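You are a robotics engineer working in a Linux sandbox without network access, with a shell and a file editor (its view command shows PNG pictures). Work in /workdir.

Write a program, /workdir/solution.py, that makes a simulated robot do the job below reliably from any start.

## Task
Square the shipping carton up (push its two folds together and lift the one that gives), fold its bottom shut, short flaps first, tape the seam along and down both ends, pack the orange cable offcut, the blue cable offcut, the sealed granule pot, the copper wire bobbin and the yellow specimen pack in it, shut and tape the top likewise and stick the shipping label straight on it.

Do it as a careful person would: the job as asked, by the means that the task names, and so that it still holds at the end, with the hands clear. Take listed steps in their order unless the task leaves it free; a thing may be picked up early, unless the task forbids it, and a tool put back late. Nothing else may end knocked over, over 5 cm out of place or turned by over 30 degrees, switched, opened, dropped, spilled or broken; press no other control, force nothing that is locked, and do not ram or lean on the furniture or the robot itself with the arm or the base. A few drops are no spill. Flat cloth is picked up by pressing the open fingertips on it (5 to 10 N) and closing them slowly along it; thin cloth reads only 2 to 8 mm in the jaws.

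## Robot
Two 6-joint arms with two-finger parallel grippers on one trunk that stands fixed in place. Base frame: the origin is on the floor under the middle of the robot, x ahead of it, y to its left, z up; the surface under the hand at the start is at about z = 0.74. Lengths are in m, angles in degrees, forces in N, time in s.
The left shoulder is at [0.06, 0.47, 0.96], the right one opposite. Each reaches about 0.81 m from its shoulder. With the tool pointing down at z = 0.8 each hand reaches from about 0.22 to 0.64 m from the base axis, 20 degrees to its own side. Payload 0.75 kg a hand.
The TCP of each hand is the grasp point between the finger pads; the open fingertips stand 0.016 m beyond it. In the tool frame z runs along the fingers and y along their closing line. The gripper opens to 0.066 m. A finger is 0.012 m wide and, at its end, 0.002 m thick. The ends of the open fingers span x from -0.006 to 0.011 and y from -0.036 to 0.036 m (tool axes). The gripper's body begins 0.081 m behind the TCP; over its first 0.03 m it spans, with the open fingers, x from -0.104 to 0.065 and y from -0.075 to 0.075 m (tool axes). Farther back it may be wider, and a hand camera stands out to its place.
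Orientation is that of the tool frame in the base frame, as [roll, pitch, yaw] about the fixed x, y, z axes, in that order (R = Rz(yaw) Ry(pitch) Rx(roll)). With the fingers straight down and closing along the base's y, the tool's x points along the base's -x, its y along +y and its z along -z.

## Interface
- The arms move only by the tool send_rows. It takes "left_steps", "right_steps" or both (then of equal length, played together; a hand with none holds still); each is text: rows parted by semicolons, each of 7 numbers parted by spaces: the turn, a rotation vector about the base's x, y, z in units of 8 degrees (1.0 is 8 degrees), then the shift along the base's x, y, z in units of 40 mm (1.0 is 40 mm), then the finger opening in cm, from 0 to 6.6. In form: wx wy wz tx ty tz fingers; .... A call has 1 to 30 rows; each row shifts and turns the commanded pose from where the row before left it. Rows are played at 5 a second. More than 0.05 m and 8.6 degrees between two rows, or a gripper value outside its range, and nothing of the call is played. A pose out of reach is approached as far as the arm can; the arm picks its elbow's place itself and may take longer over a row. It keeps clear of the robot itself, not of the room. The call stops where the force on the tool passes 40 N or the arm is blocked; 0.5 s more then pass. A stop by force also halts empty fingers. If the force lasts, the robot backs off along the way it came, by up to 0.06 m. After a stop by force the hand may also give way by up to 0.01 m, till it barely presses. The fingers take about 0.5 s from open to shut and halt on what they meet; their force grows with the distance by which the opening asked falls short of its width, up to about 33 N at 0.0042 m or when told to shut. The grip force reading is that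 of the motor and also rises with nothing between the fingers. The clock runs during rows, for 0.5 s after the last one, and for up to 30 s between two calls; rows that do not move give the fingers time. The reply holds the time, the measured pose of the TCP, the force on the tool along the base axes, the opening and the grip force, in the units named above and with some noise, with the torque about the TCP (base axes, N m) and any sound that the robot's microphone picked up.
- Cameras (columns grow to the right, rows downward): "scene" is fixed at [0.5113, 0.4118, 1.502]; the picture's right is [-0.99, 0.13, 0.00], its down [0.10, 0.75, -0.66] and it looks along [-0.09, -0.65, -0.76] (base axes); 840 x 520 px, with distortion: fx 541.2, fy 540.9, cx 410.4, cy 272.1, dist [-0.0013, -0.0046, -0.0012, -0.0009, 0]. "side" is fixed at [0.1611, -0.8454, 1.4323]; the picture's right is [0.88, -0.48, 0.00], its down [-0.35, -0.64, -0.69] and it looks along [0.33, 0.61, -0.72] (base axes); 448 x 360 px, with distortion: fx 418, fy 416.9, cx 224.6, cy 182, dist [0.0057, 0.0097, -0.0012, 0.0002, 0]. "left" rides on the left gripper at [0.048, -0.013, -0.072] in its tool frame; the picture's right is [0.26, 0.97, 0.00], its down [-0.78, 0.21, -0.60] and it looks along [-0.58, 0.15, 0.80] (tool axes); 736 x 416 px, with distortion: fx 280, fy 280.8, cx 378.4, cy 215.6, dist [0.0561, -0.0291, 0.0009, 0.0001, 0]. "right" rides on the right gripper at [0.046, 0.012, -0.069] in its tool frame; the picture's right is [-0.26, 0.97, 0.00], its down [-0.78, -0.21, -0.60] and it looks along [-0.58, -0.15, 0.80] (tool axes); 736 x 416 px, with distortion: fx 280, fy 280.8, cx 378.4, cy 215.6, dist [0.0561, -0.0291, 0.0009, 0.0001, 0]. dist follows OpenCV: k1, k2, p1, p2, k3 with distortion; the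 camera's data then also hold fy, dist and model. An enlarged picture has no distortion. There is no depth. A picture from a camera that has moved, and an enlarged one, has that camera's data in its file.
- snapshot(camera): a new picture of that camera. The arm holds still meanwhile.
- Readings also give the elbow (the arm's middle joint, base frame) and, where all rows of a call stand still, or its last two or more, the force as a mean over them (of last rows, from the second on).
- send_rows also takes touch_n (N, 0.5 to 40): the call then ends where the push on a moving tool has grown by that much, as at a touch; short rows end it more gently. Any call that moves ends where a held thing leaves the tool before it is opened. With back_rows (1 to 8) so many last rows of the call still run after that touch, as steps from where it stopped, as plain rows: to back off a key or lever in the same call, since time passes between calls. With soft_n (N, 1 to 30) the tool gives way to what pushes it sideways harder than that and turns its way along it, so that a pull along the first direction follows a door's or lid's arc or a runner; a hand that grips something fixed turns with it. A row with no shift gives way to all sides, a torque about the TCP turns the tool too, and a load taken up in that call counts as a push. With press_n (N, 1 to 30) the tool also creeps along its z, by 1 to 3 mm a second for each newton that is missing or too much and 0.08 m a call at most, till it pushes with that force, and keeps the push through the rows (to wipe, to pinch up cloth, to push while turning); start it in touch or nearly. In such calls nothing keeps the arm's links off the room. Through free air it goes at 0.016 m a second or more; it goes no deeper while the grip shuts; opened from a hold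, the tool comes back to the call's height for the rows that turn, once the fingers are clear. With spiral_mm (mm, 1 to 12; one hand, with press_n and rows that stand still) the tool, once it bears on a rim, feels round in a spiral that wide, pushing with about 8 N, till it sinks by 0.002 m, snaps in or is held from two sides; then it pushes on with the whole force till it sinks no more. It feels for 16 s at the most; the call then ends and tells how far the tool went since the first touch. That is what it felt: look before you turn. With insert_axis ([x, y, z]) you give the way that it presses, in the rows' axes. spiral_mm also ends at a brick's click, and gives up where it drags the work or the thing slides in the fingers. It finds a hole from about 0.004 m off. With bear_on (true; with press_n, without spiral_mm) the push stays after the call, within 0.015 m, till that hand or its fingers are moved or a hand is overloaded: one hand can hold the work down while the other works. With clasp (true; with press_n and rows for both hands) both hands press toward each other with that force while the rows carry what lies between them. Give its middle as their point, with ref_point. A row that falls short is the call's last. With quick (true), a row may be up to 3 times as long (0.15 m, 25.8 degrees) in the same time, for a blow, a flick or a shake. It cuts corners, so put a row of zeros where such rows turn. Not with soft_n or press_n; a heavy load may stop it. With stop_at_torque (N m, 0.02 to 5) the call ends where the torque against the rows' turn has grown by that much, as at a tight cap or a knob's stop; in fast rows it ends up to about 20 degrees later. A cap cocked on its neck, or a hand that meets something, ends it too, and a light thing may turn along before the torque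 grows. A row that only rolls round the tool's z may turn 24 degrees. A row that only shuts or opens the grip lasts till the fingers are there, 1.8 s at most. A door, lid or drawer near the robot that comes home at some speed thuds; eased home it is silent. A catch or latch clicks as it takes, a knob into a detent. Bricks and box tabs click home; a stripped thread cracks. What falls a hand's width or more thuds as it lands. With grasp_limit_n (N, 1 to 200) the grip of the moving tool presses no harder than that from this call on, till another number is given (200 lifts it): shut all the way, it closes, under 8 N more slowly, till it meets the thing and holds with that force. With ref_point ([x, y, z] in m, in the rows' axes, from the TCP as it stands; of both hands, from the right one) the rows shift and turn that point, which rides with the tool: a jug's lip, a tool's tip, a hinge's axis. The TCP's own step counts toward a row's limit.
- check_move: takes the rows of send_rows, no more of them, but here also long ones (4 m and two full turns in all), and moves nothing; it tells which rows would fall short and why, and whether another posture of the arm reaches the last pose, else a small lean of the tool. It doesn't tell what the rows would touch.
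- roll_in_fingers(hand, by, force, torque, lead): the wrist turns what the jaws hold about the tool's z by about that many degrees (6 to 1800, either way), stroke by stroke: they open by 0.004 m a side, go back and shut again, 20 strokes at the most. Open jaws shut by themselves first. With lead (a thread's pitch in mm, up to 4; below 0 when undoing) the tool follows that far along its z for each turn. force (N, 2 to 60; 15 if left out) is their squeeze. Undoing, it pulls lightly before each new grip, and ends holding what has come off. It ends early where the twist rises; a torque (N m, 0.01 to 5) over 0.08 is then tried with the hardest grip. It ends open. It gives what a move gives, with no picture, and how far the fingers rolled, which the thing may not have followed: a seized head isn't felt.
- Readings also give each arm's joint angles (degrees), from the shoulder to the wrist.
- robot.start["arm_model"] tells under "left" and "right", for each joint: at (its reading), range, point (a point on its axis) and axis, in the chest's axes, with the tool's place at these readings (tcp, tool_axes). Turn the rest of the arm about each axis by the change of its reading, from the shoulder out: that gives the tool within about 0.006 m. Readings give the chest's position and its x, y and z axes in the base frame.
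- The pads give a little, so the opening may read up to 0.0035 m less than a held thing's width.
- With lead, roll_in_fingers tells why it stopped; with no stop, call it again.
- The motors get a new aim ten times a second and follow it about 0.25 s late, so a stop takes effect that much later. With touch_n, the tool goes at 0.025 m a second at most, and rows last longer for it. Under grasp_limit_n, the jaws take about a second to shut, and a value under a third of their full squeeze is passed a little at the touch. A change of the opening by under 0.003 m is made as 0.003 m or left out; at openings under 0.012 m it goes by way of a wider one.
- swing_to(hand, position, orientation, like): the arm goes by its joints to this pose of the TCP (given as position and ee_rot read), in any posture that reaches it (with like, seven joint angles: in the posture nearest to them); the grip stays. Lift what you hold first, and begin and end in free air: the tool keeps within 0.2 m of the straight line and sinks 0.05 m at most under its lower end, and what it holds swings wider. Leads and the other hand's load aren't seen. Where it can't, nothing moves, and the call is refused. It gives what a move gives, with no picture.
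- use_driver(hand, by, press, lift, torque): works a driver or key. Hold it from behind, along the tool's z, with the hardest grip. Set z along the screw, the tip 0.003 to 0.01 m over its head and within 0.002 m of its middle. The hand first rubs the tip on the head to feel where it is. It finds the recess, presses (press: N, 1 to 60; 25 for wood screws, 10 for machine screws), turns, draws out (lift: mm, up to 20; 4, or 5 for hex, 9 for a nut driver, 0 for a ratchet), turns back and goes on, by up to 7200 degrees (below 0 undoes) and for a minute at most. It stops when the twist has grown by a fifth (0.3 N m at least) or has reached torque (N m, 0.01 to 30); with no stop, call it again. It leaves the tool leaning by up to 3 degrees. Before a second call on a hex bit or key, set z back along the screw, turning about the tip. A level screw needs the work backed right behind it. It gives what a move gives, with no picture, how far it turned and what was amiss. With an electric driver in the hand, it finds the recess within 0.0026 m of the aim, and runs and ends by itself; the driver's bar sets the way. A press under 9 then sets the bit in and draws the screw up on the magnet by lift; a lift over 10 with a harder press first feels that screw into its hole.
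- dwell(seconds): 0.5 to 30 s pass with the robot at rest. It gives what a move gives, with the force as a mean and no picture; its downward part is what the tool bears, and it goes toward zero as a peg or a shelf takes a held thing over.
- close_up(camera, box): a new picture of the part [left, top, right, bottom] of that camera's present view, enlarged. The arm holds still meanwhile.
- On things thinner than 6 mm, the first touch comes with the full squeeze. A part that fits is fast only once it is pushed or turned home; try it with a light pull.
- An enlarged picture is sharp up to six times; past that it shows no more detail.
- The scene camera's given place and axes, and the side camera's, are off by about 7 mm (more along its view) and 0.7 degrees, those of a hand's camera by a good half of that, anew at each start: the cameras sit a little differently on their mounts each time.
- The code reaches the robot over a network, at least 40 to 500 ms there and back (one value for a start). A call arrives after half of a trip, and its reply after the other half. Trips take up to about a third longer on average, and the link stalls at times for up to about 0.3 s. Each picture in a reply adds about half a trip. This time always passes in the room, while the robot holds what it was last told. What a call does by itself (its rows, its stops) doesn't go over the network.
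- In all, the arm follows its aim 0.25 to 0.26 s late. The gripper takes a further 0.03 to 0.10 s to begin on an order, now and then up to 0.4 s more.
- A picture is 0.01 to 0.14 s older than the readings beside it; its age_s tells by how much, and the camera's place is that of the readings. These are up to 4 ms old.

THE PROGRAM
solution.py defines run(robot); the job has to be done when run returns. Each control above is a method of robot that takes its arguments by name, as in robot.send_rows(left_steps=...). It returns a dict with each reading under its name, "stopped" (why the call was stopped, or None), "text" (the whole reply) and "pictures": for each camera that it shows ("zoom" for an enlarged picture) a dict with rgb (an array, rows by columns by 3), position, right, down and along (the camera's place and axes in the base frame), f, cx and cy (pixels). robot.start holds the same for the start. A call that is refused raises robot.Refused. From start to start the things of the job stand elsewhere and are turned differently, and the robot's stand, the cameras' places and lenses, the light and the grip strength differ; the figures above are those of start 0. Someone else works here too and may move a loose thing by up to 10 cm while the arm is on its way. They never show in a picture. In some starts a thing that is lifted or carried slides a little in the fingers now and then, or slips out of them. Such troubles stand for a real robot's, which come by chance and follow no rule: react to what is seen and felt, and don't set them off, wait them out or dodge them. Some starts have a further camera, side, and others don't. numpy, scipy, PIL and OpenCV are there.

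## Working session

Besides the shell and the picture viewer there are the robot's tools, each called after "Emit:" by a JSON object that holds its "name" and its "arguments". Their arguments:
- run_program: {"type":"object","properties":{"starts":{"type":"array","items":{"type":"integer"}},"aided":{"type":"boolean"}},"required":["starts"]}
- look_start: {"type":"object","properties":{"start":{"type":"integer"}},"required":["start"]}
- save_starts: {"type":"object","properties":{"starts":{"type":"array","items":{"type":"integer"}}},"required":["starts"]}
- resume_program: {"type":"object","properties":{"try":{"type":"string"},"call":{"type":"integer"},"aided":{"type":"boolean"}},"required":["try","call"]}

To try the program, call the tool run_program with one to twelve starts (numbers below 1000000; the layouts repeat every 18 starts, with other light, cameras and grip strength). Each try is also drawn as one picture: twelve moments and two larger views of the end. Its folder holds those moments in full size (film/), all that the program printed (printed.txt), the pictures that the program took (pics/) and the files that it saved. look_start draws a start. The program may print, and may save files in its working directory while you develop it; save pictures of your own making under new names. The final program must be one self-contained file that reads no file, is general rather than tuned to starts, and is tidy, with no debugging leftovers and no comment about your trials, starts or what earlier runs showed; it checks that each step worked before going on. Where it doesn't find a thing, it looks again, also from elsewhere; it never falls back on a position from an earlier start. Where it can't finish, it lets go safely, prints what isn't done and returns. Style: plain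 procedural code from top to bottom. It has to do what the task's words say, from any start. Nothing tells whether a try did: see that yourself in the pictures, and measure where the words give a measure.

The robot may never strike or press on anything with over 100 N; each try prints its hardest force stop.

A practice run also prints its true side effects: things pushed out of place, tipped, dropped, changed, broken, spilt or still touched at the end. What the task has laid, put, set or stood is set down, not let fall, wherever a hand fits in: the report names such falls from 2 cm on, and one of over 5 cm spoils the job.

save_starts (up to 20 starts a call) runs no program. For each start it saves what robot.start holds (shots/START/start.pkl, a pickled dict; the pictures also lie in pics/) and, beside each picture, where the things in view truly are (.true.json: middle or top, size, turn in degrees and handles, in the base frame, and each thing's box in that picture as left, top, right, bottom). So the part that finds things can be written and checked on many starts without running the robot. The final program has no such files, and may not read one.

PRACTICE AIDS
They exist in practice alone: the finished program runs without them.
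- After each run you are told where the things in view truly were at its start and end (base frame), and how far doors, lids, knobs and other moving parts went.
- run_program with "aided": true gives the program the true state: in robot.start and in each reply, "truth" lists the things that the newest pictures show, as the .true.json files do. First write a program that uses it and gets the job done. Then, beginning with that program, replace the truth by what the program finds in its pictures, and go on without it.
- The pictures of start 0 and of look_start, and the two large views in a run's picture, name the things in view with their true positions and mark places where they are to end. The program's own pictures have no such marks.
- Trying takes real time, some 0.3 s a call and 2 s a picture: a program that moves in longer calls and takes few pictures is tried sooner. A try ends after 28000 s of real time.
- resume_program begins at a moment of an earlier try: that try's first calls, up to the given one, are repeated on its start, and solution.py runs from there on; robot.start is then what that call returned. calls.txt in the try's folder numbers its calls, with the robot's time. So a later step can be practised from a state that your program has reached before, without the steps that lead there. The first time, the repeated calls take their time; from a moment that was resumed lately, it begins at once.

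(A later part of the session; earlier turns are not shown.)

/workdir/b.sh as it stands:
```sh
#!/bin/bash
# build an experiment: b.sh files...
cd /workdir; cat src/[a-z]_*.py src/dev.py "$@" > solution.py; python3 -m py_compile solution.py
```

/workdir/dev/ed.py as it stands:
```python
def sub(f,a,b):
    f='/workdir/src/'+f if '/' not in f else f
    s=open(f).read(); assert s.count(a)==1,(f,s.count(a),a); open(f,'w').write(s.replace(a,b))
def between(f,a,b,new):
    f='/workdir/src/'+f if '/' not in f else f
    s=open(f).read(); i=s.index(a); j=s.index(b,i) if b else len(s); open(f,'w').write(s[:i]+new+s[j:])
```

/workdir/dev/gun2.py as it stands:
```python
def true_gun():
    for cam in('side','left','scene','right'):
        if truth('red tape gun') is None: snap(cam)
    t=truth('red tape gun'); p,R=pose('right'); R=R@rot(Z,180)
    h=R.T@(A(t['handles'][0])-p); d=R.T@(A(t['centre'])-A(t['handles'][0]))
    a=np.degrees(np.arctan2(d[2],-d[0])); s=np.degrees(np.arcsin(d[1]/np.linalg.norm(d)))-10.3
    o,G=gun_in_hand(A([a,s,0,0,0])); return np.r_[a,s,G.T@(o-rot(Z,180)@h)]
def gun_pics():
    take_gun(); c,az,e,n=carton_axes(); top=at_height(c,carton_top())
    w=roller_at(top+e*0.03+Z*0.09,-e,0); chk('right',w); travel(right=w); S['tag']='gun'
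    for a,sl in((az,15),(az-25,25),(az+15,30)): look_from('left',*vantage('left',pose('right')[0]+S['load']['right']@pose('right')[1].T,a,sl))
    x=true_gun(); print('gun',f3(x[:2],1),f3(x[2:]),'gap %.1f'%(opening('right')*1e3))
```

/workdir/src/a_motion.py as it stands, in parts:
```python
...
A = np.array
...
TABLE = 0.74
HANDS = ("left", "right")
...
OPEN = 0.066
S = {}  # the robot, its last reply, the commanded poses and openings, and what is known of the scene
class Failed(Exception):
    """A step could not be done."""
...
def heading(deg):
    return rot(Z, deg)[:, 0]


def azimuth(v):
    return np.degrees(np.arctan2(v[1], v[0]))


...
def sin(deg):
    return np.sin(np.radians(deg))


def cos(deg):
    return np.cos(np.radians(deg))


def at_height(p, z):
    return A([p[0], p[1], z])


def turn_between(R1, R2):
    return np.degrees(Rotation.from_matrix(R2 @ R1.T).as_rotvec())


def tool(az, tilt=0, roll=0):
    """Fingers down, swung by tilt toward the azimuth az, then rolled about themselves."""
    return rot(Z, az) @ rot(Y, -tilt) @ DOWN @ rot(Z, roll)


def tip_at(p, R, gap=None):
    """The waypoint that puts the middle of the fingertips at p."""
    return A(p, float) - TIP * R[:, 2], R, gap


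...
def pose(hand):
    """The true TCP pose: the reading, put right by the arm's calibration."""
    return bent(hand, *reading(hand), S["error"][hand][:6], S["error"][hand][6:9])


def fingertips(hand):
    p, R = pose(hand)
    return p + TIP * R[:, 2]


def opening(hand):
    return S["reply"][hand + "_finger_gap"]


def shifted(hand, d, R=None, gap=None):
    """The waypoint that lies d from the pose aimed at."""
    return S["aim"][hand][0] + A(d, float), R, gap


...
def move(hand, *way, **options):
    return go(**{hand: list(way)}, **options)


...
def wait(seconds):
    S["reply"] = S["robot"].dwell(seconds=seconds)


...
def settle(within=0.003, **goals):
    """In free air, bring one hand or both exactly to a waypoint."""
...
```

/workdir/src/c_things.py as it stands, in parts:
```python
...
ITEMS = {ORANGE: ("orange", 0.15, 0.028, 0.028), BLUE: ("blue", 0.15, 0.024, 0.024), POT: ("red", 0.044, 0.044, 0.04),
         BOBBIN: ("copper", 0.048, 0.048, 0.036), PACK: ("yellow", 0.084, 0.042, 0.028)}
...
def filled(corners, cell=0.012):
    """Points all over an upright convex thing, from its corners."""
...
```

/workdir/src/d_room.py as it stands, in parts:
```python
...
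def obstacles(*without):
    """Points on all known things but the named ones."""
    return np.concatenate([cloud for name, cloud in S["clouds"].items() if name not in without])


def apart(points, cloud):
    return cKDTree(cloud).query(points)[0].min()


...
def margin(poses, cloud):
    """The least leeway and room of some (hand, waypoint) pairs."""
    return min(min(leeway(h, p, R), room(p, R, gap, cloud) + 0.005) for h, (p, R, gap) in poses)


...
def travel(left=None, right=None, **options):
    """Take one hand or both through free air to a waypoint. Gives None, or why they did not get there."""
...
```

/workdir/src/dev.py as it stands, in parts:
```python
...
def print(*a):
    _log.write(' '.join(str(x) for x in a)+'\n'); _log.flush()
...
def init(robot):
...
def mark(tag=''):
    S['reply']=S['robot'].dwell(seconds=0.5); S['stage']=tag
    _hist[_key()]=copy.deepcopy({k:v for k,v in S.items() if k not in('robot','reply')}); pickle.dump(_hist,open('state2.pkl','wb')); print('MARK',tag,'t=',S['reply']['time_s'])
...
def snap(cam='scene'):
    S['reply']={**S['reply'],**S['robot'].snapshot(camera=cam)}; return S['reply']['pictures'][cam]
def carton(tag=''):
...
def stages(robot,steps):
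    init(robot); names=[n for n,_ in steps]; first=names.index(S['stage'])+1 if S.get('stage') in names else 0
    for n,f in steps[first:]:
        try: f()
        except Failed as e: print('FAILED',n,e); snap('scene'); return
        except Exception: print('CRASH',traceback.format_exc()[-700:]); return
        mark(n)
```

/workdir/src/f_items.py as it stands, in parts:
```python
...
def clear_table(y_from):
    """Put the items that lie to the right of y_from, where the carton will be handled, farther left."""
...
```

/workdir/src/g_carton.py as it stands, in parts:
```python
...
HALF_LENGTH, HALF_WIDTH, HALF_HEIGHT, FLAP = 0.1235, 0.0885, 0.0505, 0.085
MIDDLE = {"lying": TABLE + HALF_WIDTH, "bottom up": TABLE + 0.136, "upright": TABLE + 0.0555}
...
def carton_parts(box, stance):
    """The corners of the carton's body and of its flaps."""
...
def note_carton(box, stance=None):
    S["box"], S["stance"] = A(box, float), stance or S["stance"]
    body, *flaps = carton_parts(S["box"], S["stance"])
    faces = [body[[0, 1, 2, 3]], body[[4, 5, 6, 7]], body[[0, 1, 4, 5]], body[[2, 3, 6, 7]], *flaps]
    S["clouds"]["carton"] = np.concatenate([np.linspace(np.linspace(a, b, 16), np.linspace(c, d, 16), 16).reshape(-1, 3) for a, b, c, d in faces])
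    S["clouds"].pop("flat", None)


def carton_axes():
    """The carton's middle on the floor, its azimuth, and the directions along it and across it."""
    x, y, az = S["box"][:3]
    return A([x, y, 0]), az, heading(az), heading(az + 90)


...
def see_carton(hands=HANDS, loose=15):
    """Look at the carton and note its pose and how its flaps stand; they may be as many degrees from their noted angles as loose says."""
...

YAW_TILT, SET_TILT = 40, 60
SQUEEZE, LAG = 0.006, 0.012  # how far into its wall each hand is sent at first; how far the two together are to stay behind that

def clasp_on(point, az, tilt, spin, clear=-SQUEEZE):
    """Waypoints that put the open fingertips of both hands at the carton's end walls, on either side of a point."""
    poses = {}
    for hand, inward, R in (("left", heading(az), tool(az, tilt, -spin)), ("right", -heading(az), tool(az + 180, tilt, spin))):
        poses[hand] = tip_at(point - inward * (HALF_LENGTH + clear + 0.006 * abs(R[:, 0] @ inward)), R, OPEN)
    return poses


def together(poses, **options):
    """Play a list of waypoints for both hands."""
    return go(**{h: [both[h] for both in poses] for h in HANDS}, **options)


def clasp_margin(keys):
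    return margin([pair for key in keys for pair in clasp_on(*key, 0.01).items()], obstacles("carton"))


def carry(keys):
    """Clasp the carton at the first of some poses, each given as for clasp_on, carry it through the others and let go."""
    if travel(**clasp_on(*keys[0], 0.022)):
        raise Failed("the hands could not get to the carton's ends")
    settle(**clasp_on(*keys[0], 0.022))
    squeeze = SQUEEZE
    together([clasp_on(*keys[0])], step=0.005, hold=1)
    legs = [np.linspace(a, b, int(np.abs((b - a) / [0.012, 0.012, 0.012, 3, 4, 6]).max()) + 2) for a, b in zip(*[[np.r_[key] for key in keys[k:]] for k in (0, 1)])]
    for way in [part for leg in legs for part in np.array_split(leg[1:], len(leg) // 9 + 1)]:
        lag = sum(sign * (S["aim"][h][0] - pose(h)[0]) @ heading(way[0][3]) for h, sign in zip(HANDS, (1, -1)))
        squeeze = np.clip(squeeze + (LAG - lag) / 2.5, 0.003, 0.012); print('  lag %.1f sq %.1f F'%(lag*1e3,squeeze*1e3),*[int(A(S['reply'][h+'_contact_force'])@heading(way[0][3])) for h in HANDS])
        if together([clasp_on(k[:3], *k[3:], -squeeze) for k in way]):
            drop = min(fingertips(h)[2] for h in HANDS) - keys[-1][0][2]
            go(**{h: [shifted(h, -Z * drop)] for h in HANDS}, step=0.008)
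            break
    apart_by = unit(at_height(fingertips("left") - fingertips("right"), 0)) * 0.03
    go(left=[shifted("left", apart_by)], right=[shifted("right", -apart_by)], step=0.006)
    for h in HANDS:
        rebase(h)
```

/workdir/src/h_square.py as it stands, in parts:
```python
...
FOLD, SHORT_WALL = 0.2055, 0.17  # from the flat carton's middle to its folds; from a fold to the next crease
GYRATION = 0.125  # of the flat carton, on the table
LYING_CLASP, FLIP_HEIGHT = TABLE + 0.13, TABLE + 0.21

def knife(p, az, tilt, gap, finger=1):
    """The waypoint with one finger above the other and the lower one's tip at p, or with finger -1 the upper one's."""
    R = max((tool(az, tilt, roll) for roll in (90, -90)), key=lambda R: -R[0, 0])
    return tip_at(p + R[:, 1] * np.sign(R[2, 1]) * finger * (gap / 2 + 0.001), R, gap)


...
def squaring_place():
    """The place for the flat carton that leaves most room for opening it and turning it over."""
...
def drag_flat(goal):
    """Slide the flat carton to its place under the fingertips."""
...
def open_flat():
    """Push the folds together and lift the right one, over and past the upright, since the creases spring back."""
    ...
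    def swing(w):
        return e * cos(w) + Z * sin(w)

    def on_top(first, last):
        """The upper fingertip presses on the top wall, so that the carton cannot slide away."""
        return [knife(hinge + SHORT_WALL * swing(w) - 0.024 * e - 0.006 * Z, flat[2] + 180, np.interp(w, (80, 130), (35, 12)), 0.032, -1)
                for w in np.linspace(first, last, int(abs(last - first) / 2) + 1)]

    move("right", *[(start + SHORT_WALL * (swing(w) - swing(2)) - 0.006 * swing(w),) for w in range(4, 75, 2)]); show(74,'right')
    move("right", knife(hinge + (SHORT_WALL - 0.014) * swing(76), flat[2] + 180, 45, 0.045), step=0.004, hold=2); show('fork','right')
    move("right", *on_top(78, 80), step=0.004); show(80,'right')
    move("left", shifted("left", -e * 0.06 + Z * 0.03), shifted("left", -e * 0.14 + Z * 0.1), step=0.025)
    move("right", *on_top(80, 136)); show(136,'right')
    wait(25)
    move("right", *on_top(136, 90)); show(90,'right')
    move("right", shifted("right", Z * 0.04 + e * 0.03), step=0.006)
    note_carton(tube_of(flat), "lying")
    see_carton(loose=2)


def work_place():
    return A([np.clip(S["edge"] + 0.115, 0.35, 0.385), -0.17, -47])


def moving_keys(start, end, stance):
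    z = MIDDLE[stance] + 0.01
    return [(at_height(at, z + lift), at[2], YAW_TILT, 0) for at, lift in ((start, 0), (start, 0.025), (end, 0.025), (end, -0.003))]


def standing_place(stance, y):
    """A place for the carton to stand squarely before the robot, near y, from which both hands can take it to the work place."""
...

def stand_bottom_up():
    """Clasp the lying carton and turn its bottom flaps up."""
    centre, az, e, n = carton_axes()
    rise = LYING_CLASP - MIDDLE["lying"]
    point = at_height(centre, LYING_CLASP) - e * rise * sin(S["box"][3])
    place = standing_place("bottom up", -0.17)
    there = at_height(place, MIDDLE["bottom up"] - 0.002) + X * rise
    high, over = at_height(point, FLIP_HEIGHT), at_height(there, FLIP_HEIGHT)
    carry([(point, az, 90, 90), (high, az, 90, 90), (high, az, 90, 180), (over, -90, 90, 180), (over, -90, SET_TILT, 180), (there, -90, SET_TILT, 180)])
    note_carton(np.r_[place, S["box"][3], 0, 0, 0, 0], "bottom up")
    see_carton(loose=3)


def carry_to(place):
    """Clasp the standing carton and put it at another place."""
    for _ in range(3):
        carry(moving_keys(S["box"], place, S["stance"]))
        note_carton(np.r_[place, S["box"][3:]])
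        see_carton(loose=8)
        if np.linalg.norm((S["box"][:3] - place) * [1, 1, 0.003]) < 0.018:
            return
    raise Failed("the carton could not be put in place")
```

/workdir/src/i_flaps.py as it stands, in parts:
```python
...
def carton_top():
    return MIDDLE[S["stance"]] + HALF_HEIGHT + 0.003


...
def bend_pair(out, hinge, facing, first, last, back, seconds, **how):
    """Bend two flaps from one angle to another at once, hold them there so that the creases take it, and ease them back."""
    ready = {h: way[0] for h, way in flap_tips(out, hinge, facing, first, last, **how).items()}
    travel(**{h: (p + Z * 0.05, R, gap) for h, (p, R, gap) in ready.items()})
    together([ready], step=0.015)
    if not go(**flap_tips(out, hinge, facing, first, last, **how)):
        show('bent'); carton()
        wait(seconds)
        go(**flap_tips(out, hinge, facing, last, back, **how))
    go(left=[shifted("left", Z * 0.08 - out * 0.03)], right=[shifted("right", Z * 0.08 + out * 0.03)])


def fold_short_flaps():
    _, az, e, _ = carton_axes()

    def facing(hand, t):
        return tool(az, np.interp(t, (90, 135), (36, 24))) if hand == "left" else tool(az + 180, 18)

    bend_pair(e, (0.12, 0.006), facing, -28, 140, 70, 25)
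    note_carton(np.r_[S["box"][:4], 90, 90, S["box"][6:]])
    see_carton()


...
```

```bash
cd /workdir; grep -l "sq" dev/e*.py | tr '\n' ' '; cat dev/e30.py dev/e29.py | cut -c1-300; grep -h "def cl\|def pair\|def both" -A5 dev/e1*.py dev/e2*.py | cut -c1-300 | head -30
```

```text
dev/e12.py dev/e13.py def run(robot):
    init(robot); rng=np.random.default_rng(1); log=[]
    def rec(): log.append({h:dict(aim=S['aim'][h],pose=pose(h),F=S['reply'][h+'_contact_force'],M=S['reply'][h+'_moment'],q=S['reply'][h+'_joint angles']) for h in HANDS})
    for l,r in(((A([0.3,0.15,1.05]),tool(-50,20)),(A([0.42,-0.45,1.05]),tool(0,10))),((A([0.33,-0.05,1.05]),tool(-55,48)),(A([0.55,-0.5,1.05]),tool(20,50,90))),((A([0.35,0.3,0.95]),tool(-20,0)),(A([0.3,-0.25,1.05]),tool(40,40)))):
        fly(left=(*l,0.066),right=(*r,0.066)); rec()
        for k in range(16):
            go(**{h:[(p+rng.uniform(-0.025,0.025,3),Rotation.from_rotvec(rng.normal(0,0.07,3)).as_matrix()@R)] for h,(p,R) in(('left',l),('right',r))},step=0.008 if k%2 else 0.03,turn=2 if k%2 else 8); rec()
    pickle.dump(log,open('fr.pkl','wb'))
def run(robot):
    init(robot); snap('side')
    c,a=box(); top=at_height(c,0.929); e=heading(a); n=heading(a+90); tr=-e; P=lambda s,h:top+e*s+Z*h
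    def roll(tag,s,h,phi,step=0.004,pic=None,**k):
        w=gunpose(P(s,h)+S.get('off',0),tr,phi); why=move('right',w,step=step,turn=2,hold=1,**k); print(tag,s,h,phi); where()
    S['off']=Z*0.008
    roll('down',-0.142,0.0,-88); roll('wall',-0.122,0.01,-90,step=0.002); roll('wall',-0.122,-0.02,-90); roll('wall',-0.122,-0.05,-90); mark('walled')
    for f in(-70,-55,-45,-35,-25): roll('tip',-0.128,-0.05,f)
    roll('away',-0.18,0.0,-35); roll('away',-0.18,0.08,-20)
    move('right',shifted('right',Z*0.05-Y*0.3+X*0.1),step=0.02)
    move('left',shifted('left',Z*0.12)); fly(left=(P(-0.24,0.08),tool(a,15),0.066)); move('left',(P(-0.24,0.02),)); snap('left')
def both(mid,az,half,spin,gap=OPEN,tilt=90):
    e=heading(az)
    return dict(left=[tip_at(mid-e*half,tool(az,tilt,-90-spin),gap)],right=[tip_at(mid+e*half,tool(az+180,tilt,90+spin),gap)])
def run(robot):
    init(robot); snap('side')
    c,a,e,u=cframe(); mid=c+Z*0.12
--
def both(mid,az,half,spin,gap=OPEN,tilt=90):
    e=heading(az)
    return dict(left=[tip_at(mid-e*half,tool(az,tilt,-90-spin),gap)],right=[tip_at(mid+e*half,tool(az+180,tilt,90+spin),gap)])
def run(robot):
    init(robot); snap('side')
    c,a=box(); mid=c+Z*0.87
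```

```bash
cd /workdir; python3 - <<'E'
exec(open('/workdir/dev/ed.py').read())
between('h_square.py','    move("right", *[(start + SHORT_WALL','    move("left", shifted("left", -e * 0.06','''    lifting = [(start + SHORT_WALL * (swing(w) - swing(2)) - 0.006 * swing(w),) for w in range(4, 83, 2)]
    move("right", *lifting)
    wait(4); show(82,'right')
    move("right", *lifting[:12:-1])
    move("right", shifted("right", e * 0.05 + Z * 0.01), shifted("right", e * 0.05 + Z * 0.1), on_top(60, 60)[0], step=0.015); show('over','right')
    move("right", *on_top(60, 18)); show('caught','right')
    move("right", *on_top(18, 80)); show(80,'right')
''')
sub('h_square.py','swing(w) - 0.024 * e','swing(w) - 0.028 * e')
between('h_square.py','def stand_bottom_up','def carry_to','''def stand_bottom_up():
    """Clasp the lying carton and turn its bottom flaps up."""
    centre, az, e, n = carton_axes()
    rise = LYING_CLASP - MIDDLE["lying"]
    point = at_height(centre, LYING_CLASP) - e * rise * sin(S["box"][3]) - n * HIGH_CLASP
    place = standing_place("bottom up", -0.17)
    there = at_height(place, MIDDLE["bottom up"] + HIGH_CLASP - 0.002) + X * rise
    high, over = at_height(point, FLIP_HEIGHT + 0.02), at_height(there, FLIP_HEIGHT + 0.02)
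    carry([(point, az, 90, 90), (high, az, 90, 90), (high, az, 90, 180), (over, -90, 90, 180), (there, -90, 90, 180)])
    note_carton(np.r_[place, S["box"][3], 0, 0, 0, 0], "bottom up")
    see_carton(loose=3)


''')
sub('g_carton.py','YAW_TILT, SET_TILT = 40, 60','YAW_TILT, HIGH_CLASP = 40, 0.025')
sub('g_carton.py','SQUEEZE, LAG = 0.006, 0.012','SQUEEZE, LAG = 0.006, 0.01')
E
cat > dev/d1.py <<'E'
def dist(tag):
    c,az,e,n=carton_axes(); snap('scene')
    print(tag,'d=%.1f'%((fingertips('right')-fingertips('left'))@e*1e3),*['| %.1f dz %.1f rot %.1f F %d'%(s*(S['aim'][h][0]-pose(h)[0])@e*1e3,(pose(h)[0]-S['aim'][h][0])[2]*1e3,turn_between(S['aim'][h][1],pose(h)[1])@n,A(S['reply'][h+'_contact_force'])@e) for h,s in zip(HANDS,(1,-1))]); carton()
def run(robot):
    init(robot); st=S['stage']; global together,go,show
    try:
      if st=='opened':
        stand_bottom_up(); mark('stood'); k=moving_keys(S['box'],work_place(),'bottom up')
        travel(**clasp_on(*k[0],0.022)); settle(**clasp_on(*k[0],0.022))
        for c in (0.006,0.002,-0.002,-0.006,-0.01,-0.014): together([clasp_on(*k[0],c)],step=0.004,hold=1); dist(c)
        together([clasp_on(*k[1],-0.014)],step=0.008); dist('lift')
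        together([clasp_on(*k[0],-0.014),clasp_on(*k[0],0.01)],step=0.008); dist('down')
        together([clasp_on(*k[0],0.002)],step=0.004); together([clasp_on(*k[0],0.002)],hold=12,clasp=True,press_n=5); dist('builtin'); print(S['reply']['text'][:300])
        together([clasp_on(*k[1],0.002)],step=0.008,clasp=True,press_n=5); dist('lift')
      if st=='dragged':
        s0=show
        def show(t,*a): s0(t,*a); snap('scene'); carton()
        open_flat()
    except Failed as e: print('FAILED',e)
E
./b.sh dev/d1.py
```

```text
(no output)
```

Emit:
{"name": "resume_program", "arguments": {"try": "051_start25", "call": 114, "aided": true}}

```text
start 25: the program ran to its end; ended at 303 s after 33 calls; force stops 0; side effects: none; picture: runs/058_start25/film.png
truly, at the start (base frame, m): shipping carton middle [0.439, -0.29, 0.742], turned -89.0 degrees; orange cable offcut middle [0.369, 0.113, 0.754], turned -89.0 degrees; shipping carton inside top [0.395, -0.291, 0.828], turned -89.0 degrees; blue cable offcut middle [0.449, -0.012, 0.752], turned -10.0 degrees; sealed granule pot middle [0.495, 0.064, 0.76], turned 109.0 degrees; copper wire bobbin middle [0.409, -0.092, 0.758], turned 73.0 degrees; yellow specimen pack middle [0.644, 0.076, 0.754], turned 4.0 degrees; shipping label middle [0.599, -0.072, 0.815], turned -92.0 degrees; spindle tube middle [0.55, 0.7, 0.788], turned -90.0 degrees; drum stave middle [0.511, 0.783, 0.792], turned 180.0 degrees; shipping carton left bottom flap middle [0.349, -0.256, 0.749], turned to 0.0 degrees (shut 90.0, open 0.0); drum stave middle [0.553, 0.783, 0.792], turned 180.0 degrees; shipping carton front bottom flap middle [0.345, -0.291, 0.742], turned to 0.0 degrees (shut 90.0, open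 0.0); shipping carton left wall middle [0.439, -0.255, 0.749], turned to 2.0 degrees (shut 90.0, open 0.0); drum stave middle [0.595, 0.783, 0.792], turned 180.0 degrees; shipping carton left top flap middle [0.529, -0.254, 0.749], turned to 0.0 degrees (shut 90.0, open 0.0)
truly, at the end (base frame, m): shipping carton middle [0.38, -0.217, 0.742], turned -92.0 degrees; orange cable offcut middle [0.41, 0.289, 0.754], turned 1.0 degrees; shipping carton inside top [0.336, -0.215, 0.828], turned -92.0 degrees; blue cable offcut middle [0.425, 0.161, 0.752], turned 50.0 degrees; sealed granule pot middle [0.374, 0.208, 0.76], turned 106.0 degrees; copper wire bobbin middle [0.553, 0.284, 0.758], turned 73.0 degrees; yellow specimen pack middle [0.644, 0.076, 0.754], turned 4.0 degrees; shipping label middle [0.599, -0.072, 0.815], turned -92.0 degrees; shipping carton left wall middle [0.382, -0.18, 0.76], turned to 9.6 degrees (shut 90.0, open 0.0); shipping carton left bottom flap middle [0.292, -0.177, 0.76], turned to 0.0 degrees (shut 90.0, open 0.0); shipping carton left top flap middle [0.472, -0.184, 0.76], turned to 0.0 degrees (shut 90.0, open 0.0); shipping carton front bottom flap middle [0.287, -0.213, 0.742], turned to 0.1 degrees (shut 90.0, open 0.0); shipping carton front top flap middle [0.474, -0.22, 0.742], turned to 0.1 degrees (shut 90.0, open 0.0); label feeder middle [0.625, -0.074, 0.777], turned -92.0 degrees; shipping carton back wall middle [0.374, -0.384, 0.774], turned to 170.4 degrees (shut 90.0, open 0.0); shipping carton back bottom flap middle [0.28, -0.381, 0.774], turned to 0.0 degrees (shut 90.0, open 0.0)
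truly, parts that move: shipping carton left bottom flap turns from 90 (shut) to 0 (open) degrees: 0 at the start, 0 to 0 on the way, 0 at the end; shipping carton front bottom flap turns from 90 (shut) to 0 (open) degrees: 0 at the start, 0 to 0.1 on the way, 0.1 at the end; shipping carton left wall turns from 90 (shut) to 0 (open) degrees: 2 at the start, 2 to 83.7 on the way, 9.6 at the end; shipping carton left top flap turns from 90 (shut) to 0 (open) degrees: 0 at the start, 0 to 0 on the way, 0 at the end; shipping carton back bottom flap turns from 90 (shut) to 0 (open) degrees: 0 at the start, 0 to 0 on the way, 0 at the end; shipping carton back wall turns from 90 (shut) to 0 (open) degrees: 178 at the start, 96.3 to 178 on the way, 170.4 at the end; shipping carton back top flap turns from 90 (shut) to 0 (open) degrees: 0 at the start, 0 to 0 on the way, 0 at the end; shipping carton front top flap turns from 90 (shut) to 0 (open) degrees: 0 at the start, 0 to 0.1 on the way, 0.1 at the end
```

Emit:
{"name": "resume_program", "arguments": {"try": "051_start18", "call": 110, "aided": true}}

```text
start 18: the program ran to its end; ended at 308 s after 38 calls; force stops 0; side effects: ship carton right is still touched; ship carton left is still touched; picture: runs/059_start18/film.png
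truly, at the start (base frame, m): shipping carton middle [0.481, -0.288, 0.742], turned -113.0 degrees; orange cable offcut middle [0.377, -0.091, 0.754], turned 2.0 degrees; shipping carton inside top [0.44, -0.271, 0.828], turned -113.0 degrees; blue cable offcut middle [0.392, -0.041, 0.752], turned 3.0 degrees; sealed granule pot middle [0.384, 0.129, 0.76], turned 117.0 degrees; copper wire bobbin middle [0.349, 0.033, 0.758], turned -153.0 degrees; yellow specimen pack middle [0.56, 0.094, 0.754], turned -129.0 degrees; shipping label middle [0.56, -0.05, 0.815], turned -90.0 degrees; shipping carton front bottom flap middle [0.395, -0.252, 0.742], turned to 0.0 degrees (shut 90.0, open 0.0); shipping carton left bottom flap middle [0.412, -0.221, 0.749], turned to 0.0 degrees (shut 90.0, open 0.0); shipping carton back bottom flap middle [0.329, -0.409, 0.752], turned to 0.0 degrees (shut 90.0, open 0.0); shipping carton left wall middle [0.495, -0.256, 0.749], turned to 2.0 degrees (shut 90.0, open 0.0); shipping carton back wall middle [0.415, -0.445, 0.752], turned to 178.0 degrees (shut 90.0, open 0.0); shipping carton right bottom flap middle [0.319, -0.442, 0.745], turned to -0.0 degrees (shut 90.0, open 0.0); shipping carton right wall middle [0.402, -0.477, 0.745], turned to 2.0 degrees (shut 90.0, open 0.0); shipping carton front top flap middle [0.568, -0.325, 0.742], turned to 0.0 degrees (shut 90.0, open 0.0)
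truly, at the end (base frame, m): shipping carton middle [0.282, -0.17, 0.876], turned -91.0 degrees; orange cable offcut middle [0.483, 0.207, 0.754], turned 31.0 degrees; shipping carton inside top [0.368, -0.171, 0.921], turned -91.0 degrees; blue cable offcut middle [0.405, 0.228, 0.752], turned -147.0 degrees; sealed granule pot middle [0.384, 0.129, 0.76], turned 117.0 degrees; copper wire bobbin middle [0.367, 0.281, 0.758], turned -154.0 degrees; yellow specimen pack middle [0.56, 0.094, 0.754], turned -129.0 degrees; shipping label middle [0.56, -0.05, 0.815], turned -90.0 degrees; shipping carton left wall middle [0.37, -0.05, 0.876], turned to 89.5 degrees (shut 90.0, open 0.0); shipping carton right wall middle [0.367, -0.294, 0.876], turned to 89.5 degrees (shut 90.0, open 0.0); shipping carton right bottom flap middle [0.367, -0.294, 0.966], turned to 0.0 degrees (shut 90.0, open 0.0); shipping carton left bottom flap middle [0.37, -0.051, 0.966], turned to 0.4 degrees (shut 90.0, open 0.0); shipping carton left top flap middle [0.37, -0.05, 0.787], turned to -0.0 degrees (shut 90.0, open 0.0); shipping carton right top flap middle [0.367, -0.294, 0.787], turned to 0.0 degrees (shut 90.0, open 0.0); shipping carton back wall middle [0.455, -0.174, 0.876], turned to 90.5 degrees (shut 90.0, open 0.0); shipping carton back bottom flap middle [0.455, -0.174, 0.97], turned to 0.0 degrees (shut 90.0, open 0.0)
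truly, parts that move: shipping carton front bottom flap turns from 90 (shut) to 0 (open) degrees: 0 at the start, 0 to 0 on the way, 0 at the end; shipping carton left bottom flap turns from 90 (shut) to 0 (open) degrees: 0 at the start, 0 to 0.4 on the way, 0.4 at the end; shipping carton back bottom flap turns from 90 (shut) to 0 (open) degrees: 0 at the start, 0 to 0 on the way, 0 at the end; shipping carton left wall turns from 90 (shut) to 0 (open) degrees: 2 at the start, 2 to 93.5 on the way, 89.5 at the end; shipping carton back wall turns from 90 (shut) to 0 (open) degrees: 178 at the start, 86.5 to 178 on the way, 90.5 at the end; shipping carton right bottom flap turns from 90 (shut) to 0 (open) degrees: -0 at the start, -0 to -0 on the way, 0 at the end; shipping carton right wall turns from 90 (shut) to 0 (open) degrees: 2 at the start, 2 to 93.5 on the way, 89.5 at the end; shipping carton front top flap turns from 90 (shut) to 0 (open) degrees: 0 at the start, 0 to 0.1 on the way, 0.1 at the end
```

```bash
cd /workdir; cat runs/058*/log.txt runs/059*/log.txt | tr '\n' '~' | sed 's/~   T/ T/g; s/  */ /g' | tr '~' '\n'
```

```text
resumed 051_start25 0.0004 dragged
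 push l(380 -95 739) e(5 4 2) F(-9 21 11) r(366 -507 743) e(2 -10 1) F(4 -16 -1) T C(380 -213 742) yaw-92 W=2
 82 r(375 -361 906) e(5 -1 7) F(-1 -2 2) T C(381 -216 743) yaw-92 W=84
 over r(368 -404 877) e(1 0 -1) F(2 -2 4) T C(380 -216 742) yaw-92 W=29
 caught r(364 -481 785) e(0 0 1) F(-6 4 5) T C(380 -217 742) yaw-92 W=10
 80 r(369 -350 897) e(1 -1 -2) F(-1 -1 -5) T C(380 -217 742) yaw-92 W=10
 136 r(373 -202 852) e(1 -2 -4) F(-6 -6 0) T C(380 -217 742) yaw-92 W=10
 90 r(370 -322 900) e(1 -2 -2) F(8 2 -2) T C(380 -217 742) yaw-92 W=10
FAILED the carton was not found
resumed 051_start18 0.0004 opened
 lag 9.4 sq 6.2 F -20 16
 lag 8.8 sq 6.7 F -3 13
 lag 8.7 sq 7.2 F -12 14
 lag 11.7 sq 6.5 F -12 19
 lag 10.8 sq 6.2 F -5 10
 lag 10.4 sq 6.1 F -16 10
 lag 9.9 sq 6.1 F -13 8
 BOX bottom up 373 -171 -91 -2 1 0 0 1 agree 0.80 T C(281 -171 876) yaw-91 W=91
MARK stood t= 284.6
0.006 d=267.9 | 1.1 dz -0.3 rot 0.1 F -8 | -1.4 dz 0.9 rot 0.3 F 1 T C(281 -171 876) yaw-91 W=91
0.002 d=261.6 | 2.2 dz -0.7 rot 0.1 F -8 | -0.7 dz 0.9 rot 0.3 F 2 T C(281 -171 876) yaw-91 W=91
-0.002 d=253.6 | 2.0 dz -0.5 rot 0.1 F -8 | -0.6 dz 0.9 rot 0.2 F 1 T C(281 -171 876) yaw-91 W=91
-0.006 d=247.0 | 2.3 dz -0.7 rot 0.1 F -10 | 0.5 dz 0.8 rot 0.0 F 3 T C(281 -170 876) yaw-92 W=90
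-0.01 d=246.5 | 5.7 dz -4.9 rot 0.7 F -15 | 4.3 dz -0.4 rot -0.3 F 7 T C(281 -169 876) yaw-92 W=90
-0.014 d=246.7 | 9.9 dz -7.5 rot 1.1 F -20 | 8.3 dz -2.4 rot -0.7 F 13 T C(281 -169 876) yaw-92 W=90
lift d=246.3 | 9.7 dz -10.7 rot 1.5 F -13 | 7.8 dz -6.6 rot -1.1 F 10 T C(281 -170 876) yaw-91 W=90
down d=277.4 | 1.2 dz -1.4 rot -0.1 F 9 | -0.0 dz -2.5 rot -0.5 F -2 T C(282 -169 876) yaw-91 W=90
builtin d=247.0 | -5.7 dz -4.1 rot 0.7 F -10 | -7.7 dz 1.0 rot -0.4 F 8 T C(282 -169 876) yaw-91 W=90
taken
lift d=246.5 | -7.0 dz -9.0 rot 1.1 F -9 | -7.1 dz -5.9 rot -1.0 F 9 T C(282 -170 876) yaw-91 W=90
```

```bash
cd /workdir; python3 - <<'E'
exec(open('/workdir/dev/ed.py').read())
between('h_square.py','    def on_top(first','    move("left", shifted("left", -e * 0.06','''    def on_top(first, last, gap=0.032):
        """The upper fingertip presses on the top wall, so that the carton cannot slide away; the lower finger lies behind the fold."""
        return [knife(hinge + SHORT_WALL * swing(w) - 0.03 * e - 0.006 * Z, flat[2] + 180, np.interp(w, (80, 130), (35, 12)), gap, -1)
                for w in np.linspace(first, last, int(abs(last - first) / 2) + 1)]

    lifting = [(start + SHORT_WALL * (swing(w) - swing(2)) - 0.006 * swing(w),) for w in range(4, 83, 2)]
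    move("right", *lifting)
    wait(4); show(82,'right')
    move("right", *lifting[:12:-1])
    p, R, gap = on_top(23, 23, 0.05)[0]
    move("right", shifted("right", e * 0.05 + Z * 0.01), shifted("right", e * 0.05 + Z * 0.07), (p + Z * 0.07, R, gap), step=0.015)
    move("right", (p,), step=0.008); show('caught','right')
    move("right", *on_top(23, 23) * 2, *on_top(23, 80)); show(80,'right')
''')
between('h_square.py','def work_place',None,'''# ---------------------------------------------------------------- turning it over and moving it

def work_place():
    return A([np.clip(S["edge"] + 0.115, 0.35, 0.385), -0.17, -47])


def standing_place(y, keys):
    """A place near y for the carton to stand squarely before the robot, with room for the hands at the clasps that keys gives for it."""
    cloud = obstacles("carton", *ITEMS)

    def worth(place):
        body = filled(carton_parts(np.r_[place, np.zeros(5)], "upright")[0], 0.03)
        hands = margin([pair for key in keys(place) for pair in clasp_on(*key, 0.015).items()], cloud)
        return min(hands, apart(body, cloud), place[0] - S["edge"] - 0.06, 0.025) - 0.05 * np.linalg.norm(place[:2] - [work_place()[0], y])

    return max((A([x, y + dy, -90]) for x in np.arange(0.3, 0.4, 0.015) for dy in np.arange(-0.08, 0.11, 0.02)), key=worth)


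def stand_bottom_up():
    """Clasp the lying carton and turn its bottom flaps up."""
    centre, az, e, n = carton_axes()
    rise = LYING_CLASP - MIDDLE["lying"]

    def standing(place):
        return [(at_height(place, z) + X * rise, -90, 90, 180) for z in (FLIP_HEIGHT, MIDDLE["bottom up"] + OFF_MIDDLE - 0.002)]

    place, point = standing_place(-0.17, standing), at_height(centre, LYING_CLASP) - e * rise * sin(S["box"][3]) - n * OFF_MIDDLE
    carry([(point, az, 90, 90), *((at_height(point, FLIP_HEIGHT), az, 90, spin) for spin in (90, 180)), *standing(place)])
    note_carton(np.r_[place, S["box"][3], 0, 0, 0, 0], "bottom up")
    see_carton(loose=3)


def flap_grips(box, splay, gap, lift=0):
    """Waypoints that put both hands' fingers astride the upper short flaps, with these bent outward by splay."""
    grips = {}
    for hand, side in (("left", -1), ("right", 1)):
        out = side * heading(box[2] + box[3])
        hinge = at_height(box, carton_top() - 0.006 + lift) + side * heading(box[2]) * (HALF_LENGTH - 0.002)
        R = max((tool(azimuth(-out), SPLAY, roll) for roll in (90, -90)), key=lambda R: -R[0, 0])
        grips[hand] = tip_at(hinge + 0.06 * (Z * cos(splay[hand]) + out * sin(splay[hand])), R, gap)
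    return grips


def carry_to(place):
    """Lift the standing carton by its short flaps and set it down at another place, with its walls square."""
    for _ in range(4):
        box, goal, splayed = S["box"][:4], np.r_[place, 0], {h: SPLAY for h in HANDS}
        now = {"left": -S["box"][5], "right": -S["box"][4]}
        travel(**flap_grips(box, now, OPEN, 0.05))
        settle(**flap_grips(box, now, OPEN, 0.05))
        together([flap_grips(box, now, OPEN), flap_grips(box, splayed, 0.04), flap_grips(box, splayed, 0)], step=0.008, hold=4)
        print('  gaps',*['%.1f'%(opening(h)*1e3) for h in HANDS])
        way = [flap_grips(box + (goal - box) * k, splayed, 0, 0.02) for k in np.linspace(0, 1, 9)]
        together([*way, flap_grips(goal, splayed, 0, -0.001)], step=0.008, turn=3, hold=1)
        together([flap_grips(goal, splayed, 0.06)] * 3 + [flap_grips(goal, splayed, 0.06, 0.06)], step=0.015)
        note_carton(np.r_[goal, -SPLAY / 2, -SPLAY / 2, S["box"][6:]])
        see_carton(loose=10)
        if np.linalg.norm((S["box"][:4] - goal) * [1, 1, 0.003, 0.004]) < 0.022:
            return
    raise Failed("the carton could not be put in place")


def stand_upright():
    """Slide the carton round until it stands squarely before the robot, clasp it and turn its taped bottom down."""
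    def turning(place):
        high, start, end = [at_height(place, z) for z in (FLIP_HEIGHT - 0.01, MIDDLE["bottom up"] - OFF_MIDDLE, MIDDLE["upright"] + OFF_MIDDLE - 0.002)]
        return [(start, place[2], LOW_TILT, 180), (high, place[2], 90, 180), (high, place[2], 90, 0), (end, place[2], LOW_TILT, 0)]

    place = standing_place(-0.22, turning)
    clear_table(place[1] + 0.31)
    for _ in range(4):
        if np.linalg.norm((S["box"][:3] - place) * [1, 1, 0.003]) < 0.022:
            break
        # the fingertips' edges hardly grip, so the carton is only pushed lengthwise and turned on the spot
        box, e = S["box"][:3], carton_axes()[2]
        if abs(e[0]) < 0.3 and abs(place[0] - box[0]) > 0.015:
            e = heading(-60)
        turning_point = at_height(box, 0) + e * np.clip((place[0] - box[0]) / max(e[0], 0.3), -0.05, 0.05) * (e[0] > 0.3)
        stops = [(box, box[2]), (box, azimuth(e)), (turning_point, azimuth(e)), (turning_point, -90), ((turning_point[0], place[1]), -90)]
        carry([(at_height(at, MIDDLE["bottom up"]), az, STEEP_TILT, 0) for at, az in stops])
        note_carton(np.r_[place, S["box"][3:]])
        see_carton(loose=3)
    carry(turning(S["box"][:3]))
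    note_carton(np.r_[S["box"][:3], -S["box"][3], 0, 0, 0, 0], "upright")
    see_carton(loose=5)
''')
sub('h_square.py','TABLE + 0.13, TABLE + 0.21','TABLE + 0.13, TABLE + 0.23')
sub('g_carton.py','YAW_TILT, HIGH_CLASP = 40, 0.025','STEEP_TILT, LOW_TILT, SPLAY = 40, 80, 30\nOFF_MIDDLE = 0.023  # how far from the middle of its walls\' height the carton is clasped to be turned over')
sub('g_carton.py','(HALF_LENGTH + clear + 0.006 * abs(R[:, 0] @ inward))','(HALF_LENGTH + clear)')
between('g_carton.py','def clasp_margin','def carry(','')
sub('i_flaps.py','facing, -28, 140, 70, 25)','facing, min(S["box"][4:6]) - 22, 140, 70, 25)')
E
cat > dev/s1.py <<'E'
def plan(): S['goal']=squaring_place(); print('goal',S['goal']); clear_table(max(0.03,S['goal'][1]+FOLD+0.14))
STEPS=[('survey',survey),('cleared',plan),('dragged',lambda:drag_flat(S['goal'])),('opened',open_flat),('stood',stand_bottom_up),('atwork',lambda:carry_to(work_place())),
 ('shorts',fold_short_flaps),('longs',fold_long_flaps),('gun',gun_pics)]
_s0=show
def show(t,*a):
    _s0(t,*a)
    if t in('caught',80,136,'bent'): snap('scene'); carton()
def run(robot): stages(robot,STEPS)
E
sed -i "s/show('bent'); carton()/show('bent')/" src/i_flaps.py; sed -i "s/; print('  lag.*$//" src/g_carton.py
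./b.sh dev/gun2.py dev/s1.py
```

```text
(no output)
```

Emit:
{"name": "resume_program", "arguments": {"try": "051_start25", "call": 114, "aided": true}}

```text
start 25: the program ran to its end; ended at 299 s after 30 calls; force stops 0; side effects: none; picture: runs/060_start25/film.png
truly, at the start (base frame, m): shipping carton middle [0.439, -0.29, 0.742], turned -89.0 degrees; orange cable offcut middle [0.369, 0.113, 0.754], turned -89.0 degrees; shipping carton inside top [0.395, -0.291, 0.828], turned -89.0 degrees; blue cable offcut middle [0.449, -0.012, 0.752], turned -10.0 degrees; sealed granule pot middle [0.495, 0.064, 0.76], turned 109.0 degrees; copper wire bobbin middle [0.409, -0.092, 0.758], turned 73.0 degrees; yellow specimen pack middle [0.644, 0.076, 0.754], turned 4.0 degrees; shipping label middle [0.599, -0.072, 0.815], turned -92.0 degrees; spindle tube middle [0.55, 0.7, 0.788], turned -90.0 degrees; drum stave middle [0.511, 0.783, 0.792], turned 180.0 degrees; shipping carton left bottom flap middle [0.349, -0.256, 0.749], turned to 0.0 degrees (shut 90.0, open 0.0); drum stave middle [0.553, 0.783, 0.792], turned 180.0 degrees; shipping carton front bottom flap middle [0.345, -0.291, 0.742], turned to 0.0 degrees (shut 90.0, open 0.0); shipping carton left wall middle [0.439, -0.255, 0.749], turned to 2.0 degrees (shut 90.0, open 0.0); drum stave middle [0.595, 0.783, 0.792], turned 180.0 degrees; shipping carton left top flap middle [0.529, -0.254, 0.749], turned to 0.0 degrees (shut 90.0, open 0.0)
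truly, at the end (base frame, m): shipping carton middle [0.38, -0.136, 0.742], turned -88.0 degrees; orange cable offcut middle [0.41, 0.289, 0.754], turned 1.0 degrees; shipping carton inside top [0.335, -0.137, 0.828], turned -88.0 degrees; blue cable offcut middle [0.425, 0.161, 0.752], turned 50.0 degrees; sealed granule pot middle [0.374, 0.208, 0.76], turned 106.0 degrees; copper wire bobbin middle [0.553, 0.284, 0.758], turned 73.0 degrees; yellow specimen pack middle [0.644, 0.076, 0.754], turned 4.0 degrees; shipping label middle [0.599, -0.072, 0.815], turned -92.0 degrees; shipping carton left wall middle [0.379, -0.091, 0.782], turned to 25.8 degrees (shut 90.0, open 0.0); shipping carton left bottom flap middle [0.289, -0.094, 0.782], turned to 0.0 degrees (shut 90.0, open 0.0); shipping carton left top flap middle [0.469, -0.089, 0.782], turned to 0.0 degrees (shut 90.0, open 0.0); shipping carton front bottom flap middle [0.286, -0.138, 0.742], turned to 0.5 degrees (shut 90.0, open 0.0); shipping carton front top flap middle [0.474, -0.133, 0.743], turned to 1.0 degrees (shut 90.0, open 0.0); shipping carton back wall middle [0.384, -0.289, 0.82], turned to 154.2 degrees (shut 90.0, open 0.0); shipping carton back bottom flap middle [0.29, -0.291, 0.82], turned to 0.0 degrees (shut 90.0, open 0.0); shipping carton back top flap middle [0.478, -0.286, 0.82], turned to 0.0 degrees (shut 90.0, open 0.0)
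truly, parts that move: shipping carton left bottom flap turns from 90 (shut) to 0 (open) degrees: 0 at the start, 0 to 0 on the way, 0 at the end; shipping carton front bottom flap turns from 90 (shut) to 0 (open) degrees: 0 at the start, 0 to 0.5 on the way, 0.5 at the end; shipping carton left wall turns from 90 (shut) to 0 (open) degrees: 2 at the start, 2 to 83.6 on the way, 25.8 at the end; shipping carton left top flap turns from 90 (shut) to 0 (open) degrees: 0 at the start, 0 to 0 on the way, 0 at the end; shipping carton back bottom flap turns from 90 (shut) to 0 (open) degrees: 0 at the start, 0 to 0 on the way, 0 at the end; shipping carton back wall turns from 90 (shut) to 0 (open) degrees: 178 at the start, 96.4 to 178 on the way, 154.2 at the end; shipping carton back top flap turns from 90 (shut) to 0 (open) degrees: 0 at the start, 0 to 0 on the way, 0 at the end; shipping carton front top flap turns from 90 (shut) to 0 (open) degrees: 0 at the start, 0 to 1 on the way, 1 at the end
```

```bash
cd /workdir; cat > dev/lg.sh <<'E'
#!/bin/bash
for d in "$@"; do for f in /workdir/runs/$d*/log.txt; do echo "== $(basename $(dirname $f))"; sed -n "/${FROM:-.}/,\$p" $f | tr '\n' '~' | sed 's/~   T/ T/g; s/  */ /g' | tr '~' '\n' | cut -c1-${W:-220}; done; done
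E
chmod +x dev/lg.sh; dev/lg.sh 060
```

```text
== 060_start25
resumed 051_start25 0.0004 dragged
 push l(380 -95 739) e(5 4 2) F(-9 21 11) r(366 -507 743) e(2 -10 1) F(5 -16 -1)
 82 r(376 -362 907) e(6 -1 7) F(0 -2 3)
 caught r(364 -480 793) e(0 1 0) F(3 -1 4) T C(380 -216 742) yaw-92 W=21
 80 r(372 -350 903) e(3 -3 4) F(-3 -5 2) T C(382 -217 743) yaw-91 W=81
 136 r(374 -201 852) e(1 -3 -3) F(-6 -6 1) T C(380 -136 742) yaw-88 W=26
 90 r(370 -320 902) e(2 -2 -1) F(8 2 -1)
FAILED opened the carton was not found
```

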